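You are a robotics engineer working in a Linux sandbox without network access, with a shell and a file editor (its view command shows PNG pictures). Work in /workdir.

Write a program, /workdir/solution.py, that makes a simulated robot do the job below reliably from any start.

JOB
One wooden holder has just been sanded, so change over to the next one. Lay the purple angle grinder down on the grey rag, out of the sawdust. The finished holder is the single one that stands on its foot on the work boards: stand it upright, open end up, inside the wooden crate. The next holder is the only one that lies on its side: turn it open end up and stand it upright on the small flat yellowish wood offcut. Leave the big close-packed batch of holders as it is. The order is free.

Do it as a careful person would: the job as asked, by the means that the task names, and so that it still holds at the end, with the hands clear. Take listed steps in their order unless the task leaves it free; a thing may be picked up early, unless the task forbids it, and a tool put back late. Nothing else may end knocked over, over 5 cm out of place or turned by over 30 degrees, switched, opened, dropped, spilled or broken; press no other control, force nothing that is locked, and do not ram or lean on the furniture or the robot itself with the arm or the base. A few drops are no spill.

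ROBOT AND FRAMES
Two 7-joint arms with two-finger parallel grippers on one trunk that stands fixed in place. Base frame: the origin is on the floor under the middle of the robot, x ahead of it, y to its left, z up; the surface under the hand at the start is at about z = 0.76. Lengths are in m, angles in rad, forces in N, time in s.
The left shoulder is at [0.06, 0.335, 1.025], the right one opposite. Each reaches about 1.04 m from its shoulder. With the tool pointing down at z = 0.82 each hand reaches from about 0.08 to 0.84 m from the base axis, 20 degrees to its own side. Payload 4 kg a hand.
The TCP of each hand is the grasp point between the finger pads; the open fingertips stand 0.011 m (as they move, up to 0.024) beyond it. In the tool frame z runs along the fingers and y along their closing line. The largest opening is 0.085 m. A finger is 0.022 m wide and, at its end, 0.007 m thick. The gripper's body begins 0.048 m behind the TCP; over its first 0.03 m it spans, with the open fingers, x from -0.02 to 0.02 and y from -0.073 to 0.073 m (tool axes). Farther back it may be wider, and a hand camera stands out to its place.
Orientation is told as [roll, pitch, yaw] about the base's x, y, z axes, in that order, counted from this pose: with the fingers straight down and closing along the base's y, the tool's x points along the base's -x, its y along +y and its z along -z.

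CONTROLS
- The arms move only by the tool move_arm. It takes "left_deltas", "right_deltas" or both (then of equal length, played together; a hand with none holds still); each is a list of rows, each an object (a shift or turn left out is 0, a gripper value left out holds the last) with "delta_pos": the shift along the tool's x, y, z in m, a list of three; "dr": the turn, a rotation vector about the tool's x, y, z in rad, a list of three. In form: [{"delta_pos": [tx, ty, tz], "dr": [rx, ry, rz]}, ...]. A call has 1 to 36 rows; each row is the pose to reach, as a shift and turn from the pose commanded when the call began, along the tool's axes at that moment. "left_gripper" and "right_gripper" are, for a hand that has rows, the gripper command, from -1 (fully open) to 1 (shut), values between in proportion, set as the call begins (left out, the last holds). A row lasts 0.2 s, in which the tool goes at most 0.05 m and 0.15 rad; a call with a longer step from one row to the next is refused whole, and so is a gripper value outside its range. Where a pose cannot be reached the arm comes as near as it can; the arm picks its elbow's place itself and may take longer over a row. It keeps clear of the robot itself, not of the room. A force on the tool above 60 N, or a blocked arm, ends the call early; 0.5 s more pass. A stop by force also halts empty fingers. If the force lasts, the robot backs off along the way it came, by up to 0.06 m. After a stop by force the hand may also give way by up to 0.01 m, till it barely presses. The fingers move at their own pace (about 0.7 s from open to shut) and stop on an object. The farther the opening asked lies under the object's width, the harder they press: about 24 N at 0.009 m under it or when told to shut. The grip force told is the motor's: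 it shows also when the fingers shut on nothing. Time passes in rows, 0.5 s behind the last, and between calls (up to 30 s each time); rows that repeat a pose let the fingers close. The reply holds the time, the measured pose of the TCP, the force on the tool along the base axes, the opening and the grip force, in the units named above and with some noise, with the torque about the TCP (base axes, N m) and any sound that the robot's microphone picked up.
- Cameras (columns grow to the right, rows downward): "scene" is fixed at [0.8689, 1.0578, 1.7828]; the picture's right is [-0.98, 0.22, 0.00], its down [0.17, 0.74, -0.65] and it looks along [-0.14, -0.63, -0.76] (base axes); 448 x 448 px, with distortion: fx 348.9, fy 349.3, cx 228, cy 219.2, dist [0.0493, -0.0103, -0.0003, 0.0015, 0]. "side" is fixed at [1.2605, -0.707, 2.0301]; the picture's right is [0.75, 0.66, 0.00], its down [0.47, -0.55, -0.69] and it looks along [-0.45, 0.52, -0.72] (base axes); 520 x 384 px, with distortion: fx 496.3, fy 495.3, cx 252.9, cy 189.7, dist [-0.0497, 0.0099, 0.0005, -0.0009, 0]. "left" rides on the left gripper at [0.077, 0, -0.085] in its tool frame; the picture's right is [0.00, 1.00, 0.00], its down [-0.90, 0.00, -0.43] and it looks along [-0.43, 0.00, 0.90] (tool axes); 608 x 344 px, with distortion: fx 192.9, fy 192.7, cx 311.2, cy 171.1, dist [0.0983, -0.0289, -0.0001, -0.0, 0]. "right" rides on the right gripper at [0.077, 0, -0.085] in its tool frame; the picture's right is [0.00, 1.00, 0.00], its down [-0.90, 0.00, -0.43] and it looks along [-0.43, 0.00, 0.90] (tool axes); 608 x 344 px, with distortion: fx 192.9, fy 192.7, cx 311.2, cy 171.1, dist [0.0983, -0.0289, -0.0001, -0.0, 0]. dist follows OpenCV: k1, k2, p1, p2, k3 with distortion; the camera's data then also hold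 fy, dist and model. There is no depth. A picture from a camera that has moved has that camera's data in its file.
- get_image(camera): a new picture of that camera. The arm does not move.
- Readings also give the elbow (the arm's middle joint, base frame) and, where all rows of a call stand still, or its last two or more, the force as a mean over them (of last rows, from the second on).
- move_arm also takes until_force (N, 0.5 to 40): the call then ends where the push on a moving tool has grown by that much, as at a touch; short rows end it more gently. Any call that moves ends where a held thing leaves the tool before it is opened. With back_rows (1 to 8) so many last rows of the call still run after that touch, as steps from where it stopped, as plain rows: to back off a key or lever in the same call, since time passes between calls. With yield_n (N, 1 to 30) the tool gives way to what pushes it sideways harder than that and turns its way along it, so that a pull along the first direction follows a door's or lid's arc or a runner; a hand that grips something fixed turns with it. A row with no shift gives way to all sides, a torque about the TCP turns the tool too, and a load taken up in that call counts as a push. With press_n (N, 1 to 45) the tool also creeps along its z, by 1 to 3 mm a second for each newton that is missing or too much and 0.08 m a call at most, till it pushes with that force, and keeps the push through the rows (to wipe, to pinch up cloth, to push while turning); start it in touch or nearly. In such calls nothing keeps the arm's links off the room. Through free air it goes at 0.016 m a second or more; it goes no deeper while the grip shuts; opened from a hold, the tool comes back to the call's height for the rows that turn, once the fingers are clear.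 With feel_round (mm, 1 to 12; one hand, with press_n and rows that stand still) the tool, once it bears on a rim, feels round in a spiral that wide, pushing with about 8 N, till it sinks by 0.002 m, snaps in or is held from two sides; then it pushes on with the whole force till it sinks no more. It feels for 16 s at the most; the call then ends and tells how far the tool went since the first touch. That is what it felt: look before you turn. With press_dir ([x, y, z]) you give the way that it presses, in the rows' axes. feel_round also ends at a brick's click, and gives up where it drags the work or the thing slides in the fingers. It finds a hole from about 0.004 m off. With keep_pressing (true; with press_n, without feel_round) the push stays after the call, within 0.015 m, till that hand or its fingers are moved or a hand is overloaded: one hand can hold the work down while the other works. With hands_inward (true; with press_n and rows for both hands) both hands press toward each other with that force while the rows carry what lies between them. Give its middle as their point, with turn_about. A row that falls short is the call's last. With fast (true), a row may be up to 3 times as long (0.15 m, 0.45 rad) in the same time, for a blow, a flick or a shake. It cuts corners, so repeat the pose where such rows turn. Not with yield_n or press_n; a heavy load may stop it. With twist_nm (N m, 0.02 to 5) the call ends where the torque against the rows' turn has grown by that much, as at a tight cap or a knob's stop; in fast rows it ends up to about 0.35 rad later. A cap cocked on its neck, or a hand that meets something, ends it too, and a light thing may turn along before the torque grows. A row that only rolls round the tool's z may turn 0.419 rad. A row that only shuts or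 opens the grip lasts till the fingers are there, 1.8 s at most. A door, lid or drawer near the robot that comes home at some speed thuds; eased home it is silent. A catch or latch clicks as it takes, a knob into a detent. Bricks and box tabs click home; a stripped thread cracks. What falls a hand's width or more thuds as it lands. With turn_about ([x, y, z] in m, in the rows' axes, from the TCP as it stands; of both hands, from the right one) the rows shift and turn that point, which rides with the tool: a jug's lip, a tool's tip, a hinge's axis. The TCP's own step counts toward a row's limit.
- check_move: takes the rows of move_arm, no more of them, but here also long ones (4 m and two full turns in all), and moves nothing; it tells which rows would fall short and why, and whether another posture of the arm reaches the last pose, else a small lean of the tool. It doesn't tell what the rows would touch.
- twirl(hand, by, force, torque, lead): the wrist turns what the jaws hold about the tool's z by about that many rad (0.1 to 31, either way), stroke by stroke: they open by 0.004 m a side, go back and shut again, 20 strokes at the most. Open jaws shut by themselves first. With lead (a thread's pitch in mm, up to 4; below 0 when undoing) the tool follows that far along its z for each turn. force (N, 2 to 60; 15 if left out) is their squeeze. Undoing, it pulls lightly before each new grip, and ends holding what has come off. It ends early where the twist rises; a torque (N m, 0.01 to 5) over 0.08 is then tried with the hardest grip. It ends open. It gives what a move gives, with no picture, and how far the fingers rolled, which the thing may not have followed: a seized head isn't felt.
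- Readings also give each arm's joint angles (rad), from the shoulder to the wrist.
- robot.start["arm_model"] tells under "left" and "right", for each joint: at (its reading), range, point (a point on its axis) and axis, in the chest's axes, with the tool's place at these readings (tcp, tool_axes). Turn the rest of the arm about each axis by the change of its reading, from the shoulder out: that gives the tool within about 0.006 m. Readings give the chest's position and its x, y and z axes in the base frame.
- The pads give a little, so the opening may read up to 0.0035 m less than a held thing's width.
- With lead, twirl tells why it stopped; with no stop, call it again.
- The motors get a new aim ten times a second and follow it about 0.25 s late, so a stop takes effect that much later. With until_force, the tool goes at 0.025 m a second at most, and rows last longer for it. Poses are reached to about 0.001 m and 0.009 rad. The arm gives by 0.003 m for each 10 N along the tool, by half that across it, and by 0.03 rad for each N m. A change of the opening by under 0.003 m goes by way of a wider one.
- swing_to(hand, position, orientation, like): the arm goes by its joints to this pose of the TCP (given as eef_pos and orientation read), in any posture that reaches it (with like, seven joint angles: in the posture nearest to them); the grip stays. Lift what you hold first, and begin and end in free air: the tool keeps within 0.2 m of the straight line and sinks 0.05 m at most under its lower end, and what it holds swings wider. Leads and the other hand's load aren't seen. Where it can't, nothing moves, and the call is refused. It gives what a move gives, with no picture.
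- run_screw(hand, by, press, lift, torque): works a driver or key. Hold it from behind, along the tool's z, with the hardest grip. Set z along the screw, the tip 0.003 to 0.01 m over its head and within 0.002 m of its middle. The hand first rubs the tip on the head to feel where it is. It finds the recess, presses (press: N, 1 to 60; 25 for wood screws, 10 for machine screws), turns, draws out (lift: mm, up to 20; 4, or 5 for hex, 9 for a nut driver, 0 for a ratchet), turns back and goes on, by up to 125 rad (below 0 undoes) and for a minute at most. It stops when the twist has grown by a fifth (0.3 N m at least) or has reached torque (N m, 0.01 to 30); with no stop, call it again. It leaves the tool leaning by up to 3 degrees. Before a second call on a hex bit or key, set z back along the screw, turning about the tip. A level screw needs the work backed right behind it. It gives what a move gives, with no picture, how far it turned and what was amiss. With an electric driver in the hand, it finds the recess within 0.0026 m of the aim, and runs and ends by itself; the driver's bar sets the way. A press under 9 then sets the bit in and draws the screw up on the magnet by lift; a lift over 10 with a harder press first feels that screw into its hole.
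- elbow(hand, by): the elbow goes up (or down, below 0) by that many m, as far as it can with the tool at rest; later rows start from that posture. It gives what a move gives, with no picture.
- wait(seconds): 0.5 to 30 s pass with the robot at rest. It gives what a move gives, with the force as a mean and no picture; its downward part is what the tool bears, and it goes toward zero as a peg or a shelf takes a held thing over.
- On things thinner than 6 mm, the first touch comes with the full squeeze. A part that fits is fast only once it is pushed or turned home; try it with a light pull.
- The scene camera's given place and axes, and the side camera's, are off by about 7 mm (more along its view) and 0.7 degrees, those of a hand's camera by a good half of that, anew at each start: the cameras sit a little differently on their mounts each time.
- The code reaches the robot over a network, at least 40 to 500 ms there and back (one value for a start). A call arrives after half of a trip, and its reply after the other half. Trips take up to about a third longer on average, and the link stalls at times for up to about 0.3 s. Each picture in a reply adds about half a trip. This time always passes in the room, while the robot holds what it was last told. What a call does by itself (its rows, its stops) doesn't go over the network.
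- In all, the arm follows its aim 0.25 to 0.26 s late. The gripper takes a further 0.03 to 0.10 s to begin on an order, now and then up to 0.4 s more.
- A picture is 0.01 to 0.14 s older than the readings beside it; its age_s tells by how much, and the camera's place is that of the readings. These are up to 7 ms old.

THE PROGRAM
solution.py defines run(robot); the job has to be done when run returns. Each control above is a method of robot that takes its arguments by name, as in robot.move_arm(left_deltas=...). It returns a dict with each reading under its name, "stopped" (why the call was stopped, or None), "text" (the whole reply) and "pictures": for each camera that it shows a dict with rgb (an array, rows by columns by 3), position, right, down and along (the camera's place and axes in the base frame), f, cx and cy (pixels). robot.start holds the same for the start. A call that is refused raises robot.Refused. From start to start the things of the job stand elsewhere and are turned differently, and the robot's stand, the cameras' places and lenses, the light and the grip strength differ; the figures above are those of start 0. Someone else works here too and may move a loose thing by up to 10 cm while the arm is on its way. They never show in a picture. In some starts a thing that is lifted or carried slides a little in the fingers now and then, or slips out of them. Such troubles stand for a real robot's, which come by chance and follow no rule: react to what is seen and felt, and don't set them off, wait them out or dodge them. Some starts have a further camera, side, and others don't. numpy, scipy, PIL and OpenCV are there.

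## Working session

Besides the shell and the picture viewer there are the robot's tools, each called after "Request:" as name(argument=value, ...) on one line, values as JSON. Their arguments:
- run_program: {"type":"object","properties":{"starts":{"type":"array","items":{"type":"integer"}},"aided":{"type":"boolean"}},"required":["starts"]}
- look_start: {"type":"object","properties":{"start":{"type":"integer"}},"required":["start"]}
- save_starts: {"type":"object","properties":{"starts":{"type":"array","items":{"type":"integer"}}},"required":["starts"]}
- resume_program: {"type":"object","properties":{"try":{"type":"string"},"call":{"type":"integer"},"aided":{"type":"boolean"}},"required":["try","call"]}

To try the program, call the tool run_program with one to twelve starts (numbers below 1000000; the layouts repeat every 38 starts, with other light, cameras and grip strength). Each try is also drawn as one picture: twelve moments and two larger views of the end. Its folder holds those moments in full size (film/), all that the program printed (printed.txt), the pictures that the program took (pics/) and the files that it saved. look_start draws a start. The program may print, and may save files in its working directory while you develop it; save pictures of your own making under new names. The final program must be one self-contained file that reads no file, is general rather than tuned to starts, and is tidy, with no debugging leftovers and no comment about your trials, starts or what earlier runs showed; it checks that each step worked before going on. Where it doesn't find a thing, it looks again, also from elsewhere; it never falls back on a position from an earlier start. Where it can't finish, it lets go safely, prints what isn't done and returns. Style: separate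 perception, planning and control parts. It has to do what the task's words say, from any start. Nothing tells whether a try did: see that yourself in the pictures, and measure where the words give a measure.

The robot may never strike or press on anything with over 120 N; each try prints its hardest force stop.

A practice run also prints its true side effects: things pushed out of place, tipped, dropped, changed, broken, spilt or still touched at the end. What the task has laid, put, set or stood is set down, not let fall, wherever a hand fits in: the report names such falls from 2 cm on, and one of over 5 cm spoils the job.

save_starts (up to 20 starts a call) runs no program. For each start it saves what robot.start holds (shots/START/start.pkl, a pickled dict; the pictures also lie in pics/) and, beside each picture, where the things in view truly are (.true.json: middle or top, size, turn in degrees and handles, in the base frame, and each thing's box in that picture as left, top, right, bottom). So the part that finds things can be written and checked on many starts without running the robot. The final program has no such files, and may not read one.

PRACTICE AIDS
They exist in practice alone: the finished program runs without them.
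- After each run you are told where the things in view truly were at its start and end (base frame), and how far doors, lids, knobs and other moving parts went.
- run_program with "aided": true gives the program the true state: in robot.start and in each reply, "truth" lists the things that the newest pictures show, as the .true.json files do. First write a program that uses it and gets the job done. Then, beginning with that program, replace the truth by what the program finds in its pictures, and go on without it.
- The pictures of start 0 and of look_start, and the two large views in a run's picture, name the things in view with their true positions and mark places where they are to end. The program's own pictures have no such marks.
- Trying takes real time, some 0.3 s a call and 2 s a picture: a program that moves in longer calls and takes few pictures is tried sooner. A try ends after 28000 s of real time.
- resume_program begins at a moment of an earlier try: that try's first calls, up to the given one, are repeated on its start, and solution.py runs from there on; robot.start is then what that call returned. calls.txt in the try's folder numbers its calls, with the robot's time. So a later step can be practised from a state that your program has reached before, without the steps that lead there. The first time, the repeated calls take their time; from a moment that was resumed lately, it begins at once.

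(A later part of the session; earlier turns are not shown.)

Request:
run_program(starts=[66,67,68,69,70,71,72,73,74,75])

```text
start 66: the program ran to its end; ended at 600 s after 325 calls; force stops 0; side effects: none; picture: runs/032_start66/film.png
truly, at the start (base frame, m): angle grinder middle [0.764, -0.038, 0.816], turned -4.0 degrees; grey rag middle [0.6, 0.189, 0.795]; rough wooden holder middle [1.015, 0.166, 0.841], turned 43.0 degrees; crate top [0.99, 0.493, 0.794], turned 173.0 degrees; rough wooden holder middle [0.635, 0.82, 0.814], turned -160.0 degrees; wood offcut middle [0.493, 0.543, 0.793], turned 126.0 degrees; speed dial middle [0.689, -0.068, 0.807], turned to 90.0 degrees (shut 0.0, open 180.0)
truly, at the end (base frame, m): angle grinder middle [0.597, 0.184, 0.816], turned 44.0 degrees; grey rag middle [0.597, 0.189, 0.79]; rough wooden holder middle [1.015, 0.49, 0.853], turned 100.0 degrees; crate top [0.99, 0.493, 0.794], turned 173.0 degrees; rough wooden holder middle [0.491, 0.544, 0.863], turned 42.0 degrees; wood offcut middle [0.493, 0.543, 0.793], turned 126.0 degrees; sanded wooden holder middle [0.453, -0.454, 0.819], turned 91.0 degrees; sanded wooden holder middle [0.381, -0.44, 0.819], turned -89.0 degrees; sanded wooden holder middle [0.456, -0.535, 0.819], turned 0.0 degrees; sanded wooden holder middle [0.529, -0.461, 0.819], turned -180.0 degrees; sanded wooden holder middle [0.453, -0.374, 0.819], turned 179.0 degrees; sanded wooden holder middle [0.384, -0.526, 0.819], turned 0.0 degrees; sanded wooden holder middle [0.533, -0.537, 0.819], turned -90.0 degrees; sanded wooden holder middle [0.461, -0.613, 0.819], turned -91.0 degrees; sanded wooden holder middle [0.605, -0.452, 0.819], turned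 -90.0 degrees; sanded wooden holder middle [0.388, -0.607, 0.819], turned -90.0 degrees
truly, parts that move: speed dial turns from 0 (shut) to 180 (open) degrees: 90 at the start, 90 to 90 on the way, 90 at the end; sanding pad turns from 0 (shut) to 360 (open) degrees: -0 at the start, -140.6 to 0.4 on the way, -140.6 at the end; grinder switch slides from 0 (shut) to 12 (open) mm: -0 at the start, -0 to -0 on the way, -0 at the end; spindle lock button slides from 0 (shut) to 4 (open) mm: -0 at the start, -0 to -0 on the way, -0 at the end
Trouble with standing the finished holder in the crate: the finished holder is no longer where it was.

start 67: the program ran to its end; ended at 511 s after 309 calls; force stops 0; side effects: none; picture: runs/032_start67/film.png
truly, at the start (base frame, m): angle grinder middle [0.764, -0.038, 0.816], turned -4.0 degrees; grey rag middle [0.6, 0.189, 0.795]; rough wooden holder middle [1.01, 0.111, 0.841], turned 55.0 degrees; crate top [0.908, 0.547, 0.794], turned -174.0 degrees; rough wooden holder middle [0.635, 0.82, 0.814], turned -160.0 degrees; wood offcut middle [0.391, 0.707, 0.793], turned -24.0 degrees; speed dial middle [0.689, -0.068, 0.807], turned to 90.0 degrees (shut 0.0, open 180.0); grinder switch middle [0.798, -0.046, 0.85], slid to -0.0 (shut 0.0, open 0.012)
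truly, at the end (base frame, m): angle grinder middle [0.597, 0.179, 0.816], turned 46.0 degrees; grey rag middle [0.598, 0.189, 0.79]; rough wooden holder middle [0.885, 0.543, 0.853], turned 104.0 degrees; crate top [0.908, 0.547, 0.794], turned -174.0 degrees; rough wooden holder middle [0.394, 0.703, 0.863], turned -155.0 degrees; wood offcut middle [0.391, 0.707, 0.793], turned -24.0 degrees; sanded wooden holder middle [0.453, -0.454, 0.819], turned 91.0 degrees; sanded wooden holder middle [0.381, -0.44, 0.819], turned -89.0 degrees; sanded wooden holder middle [0.456, -0.535, 0.819], turned 0.0 degrees; sanded wooden holder middle [0.529, -0.461, 0.819], turned -180.0 degrees; sanded wooden holder middle [0.453, -0.374, 0.819], turned 179.0 degrees; sanded wooden holder middle [0.384, -0.526, 0.819], turned 0.0 degrees; sanded wooden holder middle [0.533, -0.537, 0.819], turned -90.0 degrees; sanded wooden holder middle [0.461, -0.613, 0.819], turned -91.0 degrees; sanded wooden holder middle [0.605, -0.452, 0.819], turned -90.0 degrees; sanded wooden holder middle [0.388, -0.607, 0.819], turned -90.0 degrees
truly, parts that move: speed dial turns from 0 (shut) to 180 (open) degrees: 90 at the start, 90 to 90 on the way, 90 at the end; grinder switch slides from 0 (shut) to 12 (open) mm: -0 at the start, -0 to -0 on the way, -0 at the end; sanding pad turns from 0 (shut) to 360 (open) degrees: -0 at the start, -68.3 to 0.6 on the way, -68.3 at the end; spindle lock button slides from 0 (shut) to 4 (open) mm: -0 at the start, -0 to -0 on the way, -0 at the end

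start 68: the program ran to its end; ended at 498 s after 260 calls; force stops 0; side effects: none; picture: runs/032_start68/film.png
truly, at the start (base frame, m): angle grinder middle [0.814, -0.038, 0.816], turned -4.0 degrees; grey rag middle [0.65, 0.189, 0.795]; rough wooden holder middle [0.808, 0.164, 0.841], turned 104.0 degrees; crate top [0.9, 0.488, 0.794], turned 3.0 degrees; rough wooden holder middle [0.685, 0.82, 0.814], turned -160.0 degrees; wood offcut middle [0.461, 0.723, 0.793], turned 133.0 degrees; wooden crate middle [0.9, 0.488, 0.887], turned 3.0 degrees; speed dial middle [0.739, -0.068, 0.807], turned to 90.0 degrees (shut 0.0, open 180.0)
truly, at the end (base frame, m): angle grinder middle [0.648, 0.171, 0.816], turned 19.0 degrees; grey rag middle [0.647, 0.188, 0.791]; rough wooden holder middle [0.861, 0.488, 0.853], turned 101.0 degrees; crate top [0.9, 0.488, 0.794], turned 3.0 degrees; rough wooden holder middle [0.462, 0.723, 0.863], turned -159.0 degrees; wood offcut middle [0.461, 0.723, 0.793], turned 133.0 degrees; sanded wooden holder middle [0.431, -0.44, 0.819], turned -89.0 degrees; sanded wooden holder middle [0.503, -0.454, 0.819], turned 91.0 degrees; sanded wooden holder middle [0.434, -0.526, 0.819], turned 0.0 degrees; sanded wooden holder middle [0.506, -0.535, 0.819], turned 0.0 degrees; sanded wooden holder middle [0.503, -0.374, 0.819], turned 179.0 degrees; sanded wooden holder middle [0.579, -0.461, 0.819], turned -180.0 degrees; sanded wooden holder middle [0.438, -0.607, 0.819], turned -90.0 degrees; sanded wooden holder middle [0.583, -0.537, 0.819], turned -90.0 degrees; sanded wooden holder middle [0.511, -0.613, 0.819], turned -91.0 degrees; sanded wooden holder middle [0.655, -0.452, 0.819],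 turned -90.0 degrees
truly, parts that move: speed dial turns from 0 (shut) to 180 (open) degrees: 90 at the start, 90 to 90 on the way, 90 at the end; sanding pad turns from 0 (shut) to 360 (open) degrees: -0 at the start, -273.2 to -0 on the way, -273.2 at the end; grinder switch slides from 0 (shut) to 12 (open) mm: -0 at the start, -0 to -0 on the way, -0 at the end; spindle lock button slides from 0 (shut) to 4 (open) mm: -0 at the start, -0 to -0 on the way, -0 at the end

start 69: the program ran to its end; ended at 564 s after 375 calls; force stops 0; side effects: none; picture: runs/032_start69/film.png
truly, at the start (base frame, m): angle grinder middle [0.764, -0.038, 0.816], turned -4.0 degrees; grey rag middle [0.6, 0.189, 0.795]; rough wooden holder middle [1.006, 0.029, 0.841], turned -8.0 degrees; crate top [0.996, 0.691, 0.794], turned -175.0 degrees; rough wooden holder middle [0.635, 0.82, 0.814], turned -160.0 degrees; wood offcut middle [0.348, 0.721, 0.793], turned 159.0 degrees
truly, at the end (base frame, m): angle grinder middle [0.597, 0.182, 0.816], turned 44.0 degrees; grey rag middle [0.598, 0.189, 0.79]; rough wooden holder middle [0.984, 0.731, 0.853], turned 42.0 degrees; crate top [0.989, 0.692, 0.794], turned -174.0 degrees; rough wooden holder middle [0.348, 0.719, 0.863], turned -147.0 degrees; wood offcut middle [0.348, 0.721, 0.793], turned 159.0 degrees; sanded wooden holder middle [0.453, -0.454, 0.819], turned 91.0 degrees; sanded wooden holder middle [0.381, -0.44, 0.819], turned -89.0 degrees; sanded wooden holder middle [0.456, -0.535, 0.819], turned 0.0 degrees; sanded wooden holder middle [0.529, -0.461, 0.819], turned -180.0 degrees; sanded wooden holder middle [0.453, -0.374, 0.819], turned 179.0 degrees; sanded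 wooden holder middle [0.384, -0.526, 0.819], turned 0.0 degrees; sanded wooden holder middle [0.533, -0.537, 0.819], turned -90.0 degrees; sanded wooden holder middle [0.461, -0.613, 0.819], turned -91.0 degrees; sanded wooden holder middle [0.605, -0.452, 0.819], turned -90.0 degrees; sanded wooden holder middle [0.388, -0.607, 0.819], turned -90.0 degrees
truly, parts that move: sanding pad turns from 0 (shut) to 360 (open) degrees: -0 at the start, -163.7 to 0.2 on the way, -163.4 at the end; grinder switch slides from 0 (shut) to 12 (open) mm: -0 at the start, -0 to -0 on the way, -0 at the end; speed dial turns from 0 (shut) to 180 (open) degrees: 90 at the start, 90 to 90 on the way, 90 at the end; spindle lock button slides from 0 (shut) to 4 (open) mm: -0 at the start, -0 to -0 on the way, -0 at the end

start 70: the program ran to its end; ended at 549 s after 324 calls; force stops 0; side effects: none; picture: runs/032_start70/film.png
truly, at the start (base frame, m): angle grinder middle [0.764, -0.038, 0.816], turned -4.0 degrees; grey rag middle [0.6, 0.189, 0.795]; rough wooden holder middle [1.007, 0.265, 0.841], turned 26.0 degrees; crate top [0.948, 0.588, 0.794], turned -1.0 degrees; rough wooden holder middle [0.635, 0.82, 0.814], turned -160.0 degrees; wood offcut middle [0.455, 0.408, 0.793], turned 135.0 degrees; sanded wooden holder middle [0.381, -0.44, 0.819], turned -89.0 degrees; sanded wooden holder middle [0.453, -0.454, 0.819], turned 91.0 degrees; sanded wooden holder middle [0.453, -0.374, 0.819], turned 179.0 degrees; sanded wooden holder middle [0.384, -0.526, 0.819], turned 0.0 degrees; sanded wooden holder middle [0.456, -0.535, 0.819], turned 0.0 degrees; sanded wooden holder middle [0.529, -0.461, 0.819], turned -180.0 degrees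; sanded wooden holder middle [0.388, -0.607, 0.819], turned -90.0 degrees; sanded wooden holder middle [0.533, -0.537, 0.819], turned -90.0 degrees; sanded wooden holder middle [0.461, -0.613, 0.819], turned -91.0 degrees; sanded wooden holder middle [0.605, -0.452, 0.819], turned -90.0 degrees
truly, at the end (base frame, m): angle grinder middle [0.597, 0.185, 0.816], turned 44.0 degrees; grey rag middle [0.598, 0.189, 0.79]; rough wooden holder middle [0.948, 0.627, 0.853], turned 36.0 degrees; crate top [0.948, 0.588, 0.794], turned -1.0 degrees; rough wooden holder middle [0.454, 0.407, 0.863], turned 37.0 degrees; wood offcut middle [0.455, 0.408, 0.793], turned 135.0 degrees; sanded wooden holder middle [0.453, -0.454, 0.819], turned 91.0 degrees; sanded wooden holder middle [0.381, -0.44, 0.819], turned -89.0 degrees; sanded wooden holder middle [0.456, -0.535, 0.819], turned 0.0 degrees; sanded wooden holder middle [0.529, -0.461, 0.819], turned -180.0 degrees; sanded wooden holder middle [0.453, -0.374, 0.819], turned 179.0 degrees; sanded wooden holder middle [0.384, -0.526, 0.819], turned 0.0 degrees; sanded wooden holder middle [0.533, -0.537, 0.819], turned -90.0 degrees; sanded wooden holder middle [0.461, -0.613, 0.819], turned -91.0 degrees; sanded wooden holder middle [0.605, -0.452, 0.819], turned -90.0 degrees; sanded wooden holder middle [0.388, -0.607, 0.819], turned -90.0 degrees
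truly, parts that move: sanding pad turns from 0 (shut) to 360 (open) degrees: -0 at the start, -135.3 to -0 on the way, -135.3 at the end; grinder switch slides from 0 (shut) to 12 (open) mm: -0 at the start, -0 to -0 on the way, -0 at the end; speed dial turns from 0 (shut) to 180 (open) degrees: 90 at the start, 90 to 90 on the way, 90 at the end; spindle lock button slides from 0 (shut) to 4 (open) mm: -0 at the start, -0 to -0 on the way, -0 at the end
Trouble with standing the finished holder in the crate: the holder cannot be put there as it is held.

start 71: the program ran to its end; ended at 1624 s after 832 calls; force stops 0; side effects: none; picture: runs/032_start71/film.png
truly, at the start (base frame, m): angle grinder middle [0.764, -0.038, 0.816], turned -4.0 degrees; grey rag middle [0.6, 0.189, 0.795]; rough wooden holder middle [0.985, 0.104, 0.841], turned -70.0 degrees; crate top [0.938, 0.519, 0.794], turned -94.0 degrees; rough wooden holder middle [0.635, 0.82, 0.814], turned -160.0 degrees; wood offcut middle [0.362, 0.486, 0.793], turned -63.0 degrees; sanded wooden holder middle [0.529, -0.461, 0.819], turned -180.0 degrees; sanded wooden holder middle [0.533, -0.537, 0.819], turned -90.0 degrees; sanded wooden holder middle [0.453, -0.454, 0.819], turned 91.0 degrees; sanded wooden holder middle [0.456, -0.535, 0.819], turned 0.0 degrees; sanded wooden holder middle [0.605, -0.452, 0.819], turned -90.0 degrees; sanded wooden holder middle [0.611, -0.533, 0.819], turned 0.0 degrees; sanded wooden holder middle [0.453, -0.374, 0.819], turned 179.0 degrees; sanded wooden holder middle [0.384, -0.526, 0.819], turned 0.0 degrees; sanded wooden holder middle [0.381, -0.44, 0.819], turned -89.0 degrees; sanded wooden holder middle [0.461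, -0.613, 0.819], turned -91.0 degrees
truly, at the end (base frame, m): angle grinder middle [0.591, 0.181, 0.816], turned 45.0 degrees; grey rag middle [0.594, 0.186, 0.789]; rough wooden holder middle [0.952, 0.475, 0.853], turned 117.0 degrees; crate top [0.938, 0.519, 0.794], turned -94.0 degrees; rough wooden holder middle [0.363, 0.484, 0.863], turned 13.0 degrees; wood offcut middle [0.362, 0.486, 0.793], turned -63.0 degrees; sanded wooden holder middle [0.453, -0.454, 0.819], turned 91.0 degrees; sanded wooden holder middle [0.381, -0.44, 0.819], turned -89.0 degrees; sanded wooden holder middle [0.456, -0.535, 0.819], turned 0.0 degrees; sanded wooden holder middle [0.529, -0.461, 0.819], turned -180.0 degrees; sanded wooden holder middle [0.453, -0.374, 0.819], turned 179.0 degrees; sanded wooden holder middle [0.384, -0.526, 0.819], turned 0.0 degrees; sanded wooden holder middle [0.533, -0.537, 0.819], turned -90.0 degrees; sanded wooden holder middle [0.461, -0.613, 0.819], turned -91.0 degrees; sanded wooden holder middle [0.605, -0.452, 0.819], turned -90.0 degrees; sanded wooden holder middle [0.388, -0.607, 0.819], turned -90.0 degrees
truly, parts that move: sanding pad turns from 0 (shut) to 360 (open) degrees: -0 at the start, -158 to 0.2 on the way, -158 at the end; grinder switch slides from 0 (shut) to 12 (open) mm: -0 at the start, -0 to -0 on the way, -0 at the end; speed dial turns from 0 (shut) to 180 (open) degrees: 90 at the start, 90 to 90 on the way, 90 at the end; spindle lock button slides from 0 (shut) to 4 (open) mm: -0 at the start, -0 to -0 on the way, -0 at the end
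Trouble with standing the finished holder in the crate: the holder has slid to the ends of the fingers.
Trouble with standing the finished holder in the crate: the arm was stopped: stopped in row 8 (left hand): the held thing left the tool; the commanded pose is now the measured one.
Trouble with standing the finished holder in the crate: the holder has slid to the ends of the fingers.
Trouble with standing the finished holder in the crate: the arm was stopped: stopped in row 9 (left hand): the held thing left the tool; the commanded pose is now the measured one.
Trouble with standing the finished holder in the crate: the holder did not meet its support where it should.
Trouble with standing the finished holder in the crate: the arm was stopped: stopped in row 16 (left hand): the held thing left the tool; the commanded pose is now the measured one.
Trouble with standing the next holder on the offcut: the arm was stopped: stopped in row 7 (left hand): the held thing left the tool; the commanded pose is now the measured one.
Trouble with standing the next holder on the offcut: the arm was stopped: stopped in row 15 (left hand): the held thing left the tool; the commanded pose is now the measured one.

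start 72: the program ran to its end; ended at 579 s after 336 calls; force stops 0; side effects: none; picture: runs/032_start72/film.png
truly, at the start (base frame, m): angle grinder middle [0.764, -0.038, 0.816], turned -4.0 degrees; grey rag middle [0.6, 0.189, 0.795]; rough wooden holder middle [0.795, 0.109, 0.841], turned 52.0 degrees; crate top [0.947, 0.688, 0.794], turned 93.0 degrees; rough wooden holder middle [0.635, 0.82, 0.814], turned -160.0 degrees; wood offcut middle [0.382, 0.33, 0.793], turned 73.0 degrees; sanded wooden holder middle [0.381, -0.44, 0.819], turned -89.0 degrees; sanded wooden holder middle [0.453, -0.454, 0.819], turned 91.0 degrees; sanded wooden holder middle [0.453, -0.374, 0.819], turned 179.0 degrees; sanded wooden holder middle [0.384, -0.526, 0.819], turned 0.0 degrees; sanded wooden holder middle [0.456, -0.535, 0.819], turned 0.0 degrees; sanded wooden holder middle [0.529, -0.461, 0.819], turned -180.0 degrees; sanded wooden holder middle [0.533, -0.537, 0.819], turned -90.0 degrees; sanded wooden holder middle [0.388, -0.607, 0.819], turned -90.0 degrees; sanded wooden holder middle [0.461, -0.613, 0.819], turned -91.0 degrees; sanded wooden holder middle [0.605, -0.452, 0.819], turned -90.0 degrees
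truly, at the end (base frame, m): angle grinder middle [0.599, 0.18, 0.816], turned 45.0 degrees; grey rag middle [0.598, 0.189, 0.79]; rough wooden holder middle [0.963, 0.63, 0.853], turned 108.0 degrees; crate top [0.943, 0.688, 0.794], turned 93.0 degrees; rough wooden holder middle [0.384, 0.33, 0.863], turned 163.0 degrees; wood offcut middle [0.382, 0.33, 0.793], turned 73.0 degrees; sanded wooden holder middle [0.453, -0.454, 0.819], turned 91.0 degrees; sanded wooden holder middle [0.381, -0.44, 0.819], turned -89.0 degrees; sanded wooden holder middle [0.456, -0.535, 0.819], turned 0.0 degrees; sanded wooden holder middle [0.529, -0.461, 0.819], turned -180.0 degrees; sanded wooden holder middle [0.453, -0.374, 0.819], turned 179.0 degrees; sanded wooden holder middle [0.384, -0.526, 0.819], turned 0.0 degrees; sanded wooden holder middle [0.533, -0.537, 0.819], turned -90.0 degrees; sanded wooden holder middle [0.461, -0.613, 0.819], turned -91.0 degrees; sanded wooden holder middle [0.605, -0.452, 0.819], turned -90.0 degrees; sanded wooden holder middle [0.388, -0.607, 0.819], turned -90.0 degrees
truly, parts that move: sanding pad turns from 0 (shut) to 360 (open) degrees: -0 at the start, -126.1 to 0.3 on the way, -125 at the end; grinder switch slides from 0 (shut) to 12 (open) mm: -0 at the start, -0 to -0 on the way, -0 at the end; speed dial turns from 0 (shut) to 180 (open) degrees: 90 at the start, 90 to 90 on the way, 90 at the end; spindle lock button slides from 0 (shut) to 4 (open) mm: -0 at the start, -0 to -0 on the way, -0 at the end

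start 73: the program ran to its end; ended at 851 s after 500 calls; force stops 0; side effects: none; picture: runs/032_start73/film.png
truly, at the start (base frame, m): angle grinder middle [0.764, -0.038, 0.816], turned -4.0 degrees; grey rag middle [0.6, 0.189, 0.795]; rough wooden holder middle [0.781, 0.107, 0.841], turned -104.0 degrees; crate top [0.933, 0.572, 0.794], turned -69.0 degrees; rough wooden holder middle [0.635, 0.82, 0.814], turned -160.0 degrees; wood offcut middle [0.402, 0.594, 0.793], turned -38.0 degrees; sanded wooden holder middle [0.529, -0.461, 0.819], turned -180.0 degrees; sanded wooden holder middle [0.453, -0.454, 0.819], turned 91.0 degrees; sanded wooden holder middle [0.533, -0.537, 0.819], turned -90.0 degrees; sanded wooden holder middle [0.605, -0.452, 0.819], turned -90.0 degrees; sanded wooden holder middle [0.456, -0.535, 0.819], turned 0.0 degrees; sanded wooden holder middle [0.453, -0.374, 0.819], turned 179.0 degrees; sanded wooden holder middle [0.611, -0.533, 0.819], turned 0.0 degrees; sanded wooden holder middle [0.381, -0.44, 0.819], turned -89.0 degrees; sanded wooden holder middle [0.384, -0.526, 0.819], turned 0.0 degrees; sanded wooden holder middle [0.54, -0.62, 0.819], turned 180.0 degrees
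truly, at the end (base frame, m): angle grinder middle [0.597, 0.182, 0.816], turned 44.0 degrees; grey rag middle [0.599, 0.189, 0.79]; rough wooden holder middle [0.978, 0.638, 0.853], turned -84.0 degrees; crate top [0.932, 0.569, 0.794], turned -71.0 degrees; rough wooden holder middle [0.402, 0.596, 0.863], turned -165.0 degrees; wood offcut middle [0.402, 0.594, 0.793], turned -38.0 degrees; sanded wooden holder middle [0.453, -0.454, 0.819], turned 91.0 degrees; sanded wooden holder middle [0.381, -0.44, 0.819], turned -89.0 degrees; sanded wooden holder middle [0.456, -0.535, 0.819], turned 0.0 degrees; sanded wooden holder middle [0.529, -0.461, 0.819], turned -180.0 degrees; sanded wooden holder middle [0.453, -0.374, 0.819], turned 179.0 degrees; sanded wooden holder middle [0.384, -0.526, 0.819], turned 0.0 degrees; sanded wooden holder middle [0.533, -0.537, 0.819], turned -90.0 degrees; sanded wooden holder middle [0.461, -0.613, 0.819], turned -91.0 degrees; sanded wooden holder middle [0.605, -0.452, 0.819], turned -90.0 degrees; sanded wooden holder middle [0.388, -0.607, 0.819], turned -90.0 degrees
truly, parts that move: sanding pad turns from 0 (shut) to 360 (open) degrees: -0 at the start, -158.2 to 0.3 on the way, -157.5 at the end; grinder switch slides from 0 (shut) to 12 (open) mm: -0 at the start, -0 to -0 on the way, -0 at the end; speed dial turns from 0 (shut) to 180 (open) degrees: 90 at the start, 90 to 90 on the way, 90 at the end; spindle lock button slides from 0 (shut) to 4 (open) mm: -0 at the start, -0 to -0 on the way, -0 at the end
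Trouble with standing the finished holder in the crate: the holder has slid to the ends of the fingers.
Trouble with standing the finished holder in the crate: the finished holder has slipped out of the fingers.
Trouble with standing the finished holder in the crate: the finished holder is no longer where it was.
Trouble with standing the finished holder in the crate: the holder has slid to the ends of the fingers.
Trouble with standing the next holder on the offcut: the arm was stopped: stopped in row 5 (left hand): the held thing left the tool; the commanded pose is now the measured one.
Trouble with standing the next holder on the offcut: the arm was stopped: stopped in row 14 (left hand): the held thing left the tool; the commanded pose is now the measured one.

start 74: the program ran to its end; ended at 739 s after 507 calls; force stops 0; side effects: none; picture: runs/032_start74/film.png
truly, at the start (base frame, m): angle grinder middle [0.764, -0.038, 0.816], turned -4.0 degrees; grey rag middle [0.6, 0.189, 0.795]; rough wooden holder middle [0.91, 0.19, 0.841], turned -76.0 degrees; crate top [0.666, 0.533, 0.794], turned 175.0 degrees; rough wooden holder middle [0.635, 0.82, 0.814], turned -160.0 degrees; wood offcut middle [0.444, 0.78, 0.793], turned 165.0 degrees; wooden crate middle [0.666, 0.533, 0.887], turned 175.0 degrees; speed dial middle [0.689, -0.068, 0.807], turned to 90.0 degrees (shut 0.0, open 180.0)
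truly, at the end (base frame, m): angle grinder middle [0.599, 0.18, 0.816], turned 37.0 degrees; grey rag middle [0.597, 0.189, 0.791]; rough wooden holder middle [0.664, 0.531, 0.853], turned -54.0 degrees; crate top [0.666, 0.533, 0.794], turned 175.0 degrees; rough wooden holder middle [0.444, 0.782, 0.863], turned 60.0 degrees; wood offcut middle [0.444, 0.78, 0.793], turned 165.0 degrees; sanded wooden holder middle [0.453, -0.454, 0.819], turned 91.0 degrees; sanded wooden holder middle [0.381, -0.44, 0.819], turned -89.0 degrees; sanded wooden holder middle [0.456, -0.535, 0.819], turned 0.0 degrees; sanded wooden holder middle [0.529, -0.461, 0.819], turned -180.0 degrees; sanded wooden holder middle [0.453, -0.374, 0.819], turned 179.0 degrees; sanded wooden holder middle [0.384, -0.526, 0.819], turned 0.0 degrees; sanded wooden holder middle [0.533, -0.537, 0.819], turned -90.0 degrees; sanded wooden holder middle [0.461, -0.613, 0.819], turned -91.0 degrees; wooden crate middle [0.666, 0.533, 0.887], turned 175.0 degrees; sanded wooden holder middle [0.605, -0.452, 0.819], turned -90.0 degrees
truly, parts that move: speed dial turns from 0 (shut) to 180 (open) degrees: 90 at the start, 90 to 90 on the way, 90 at the end; sanding pad turns from 0 (shut) to 360 (open) degrees: -0 at the start, -209.7 to -0 on the way, -209.7 at the end; grinder switch slides from 0 (shut) to 12 (open) mm: -0 at the start, -0 to -0 on the way, -0 at the end; spindle lock button slides from 0 (shut) to 4 (open) mm: -0 at the start, -0 to -0 on the way, -0 at the end
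Trouble with standing the finished holder in the crate: the finished holder is no longer where it was.
Trouble with standing the next holder on the offcut: the arm fell short.
Trouble with standing the next holder on the offcut: the arm was stopped: stopped in row 8 (left hand): the held thing left the tool; the commanded pose is now the measured one.
Trouble with standing the next holder on the offcut: the arm was stopped: stopped in row 11 (left hand): the held thing left the tool; the commanded pose is now the measured one.
Trouble with standing the next holder on the offcut: the arm was stopped: stopped in row 3 (left hand): the held thing left the tool; the commanded pose is now the measured one.

start 75: the program ran to its end; ended at 456 s after 257 calls; force stops 0; side effects: none; picture: runs/032_start75/film.png
truly, at the start (base frame, m): angle grinder middle [0.764, -0.038, 0.816], turned -4.0 degrees; grey rag middle [0.6, 0.189, 0.795]; rough wooden holder middle [1.013, 0.171, 0.841], turned -77.0 degrees; crate top [0.978, 0.499, 0.794], turned 32.0 degrees; rough wooden holder middle [0.635, 0.82, 0.814], turned -160.0 degrees; wood offcut middle [0.342, 0.632, 0.793], turned 127.0 degrees; sanded wooden holder middle [0.381, -0.44, 0.819], turned -89.0 degrees; sanded wooden holder middle [0.453, -0.454, 0.819], turned 91.0 degrees; sanded wooden holder middle [0.453, -0.374, 0.819], turned 179.0 degrees; sanded wooden holder middle [0.384, -0.526, 0.819], turned 0.0 degrees; sanded wooden holder middle [0.456, -0.535, 0.819], turned 0.0 degrees; sanded wooden holder middle [0.529, -0.461, 0.819], turned -180.0 degrees; sanded wooden holder middle [0.533, -0.537, 0.819], turned -90.0 degrees; sanded wooden holder middle [0.388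, -0.607, 0.819], turned -90.0 degrees; sanded wooden holder middle [0.461, -0.613, 0.819], turned -91.0 degrees; sanded wooden holder middle [0.605, -0.452, 0.819], turned -90.0 degrees
truly, at the end (base frame, m): angle grinder middle [0.603, 0.186, 0.816], turned 42.0 degrees; grey rag middle [0.597, 0.188, 0.79]; rough wooden holder middle [0.993, 0.555, 0.853], turned -53.0 degrees; crate top [0.978, 0.499, 0.794], turned 32.0 degrees; rough wooden holder middle [0.344, 0.631, 0.863], turned -149.0 degrees; wood offcut middle [0.342, 0.632, 0.793], turned 127.0 degrees; sanded wooden holder middle [0.453, -0.454, 0.819], turned 91.0 degrees; sanded wooden holder middle [0.381, -0.44, 0.819], turned -89.0 degrees; sanded wooden holder middle [0.456, -0.535, 0.819], turned 0.0 degrees; sanded wooden holder middle [0.529, -0.461, 0.819], turned -180.0 degrees; sanded wooden holder middle [0.453, -0.374, 0.819], turned 179.0 degrees; sanded wooden holder middle [0.384, -0.526, 0.819], turned 0.0 degrees; sanded wooden holder middle [0.533, -0.537, 0.819], turned -90.0 degrees; sanded wooden holder middle [0.461, -0.613, 0.819], turned -91.0 degrees; sanded wooden holder middle [0.605, -0.452, 0.819], turned -90.0 degrees; sanded wooden holder middle [0.388, -0.607, 0.819], turned -90.0 degrees
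truly, parts that move: sanding pad turns from 0 (shut) to 360 (open) degrees: -0 at the start, -180.9 to 0.4 on the way, -180.9 at the end; grinder switch slides from 0 (shut) to 12 (open) mm: -0 at the start, -0 to -0 on the way, -0 at the end; speed dial turns from 0 (shut) to 180 (open) degrees: 90 at the start, 90 to 90 on the way, 90 at the end; spindle lock button slides from 0 (shut) to 4 (open) mm: -0 at the start, -0 to -0 on the way, -0 at the end
```

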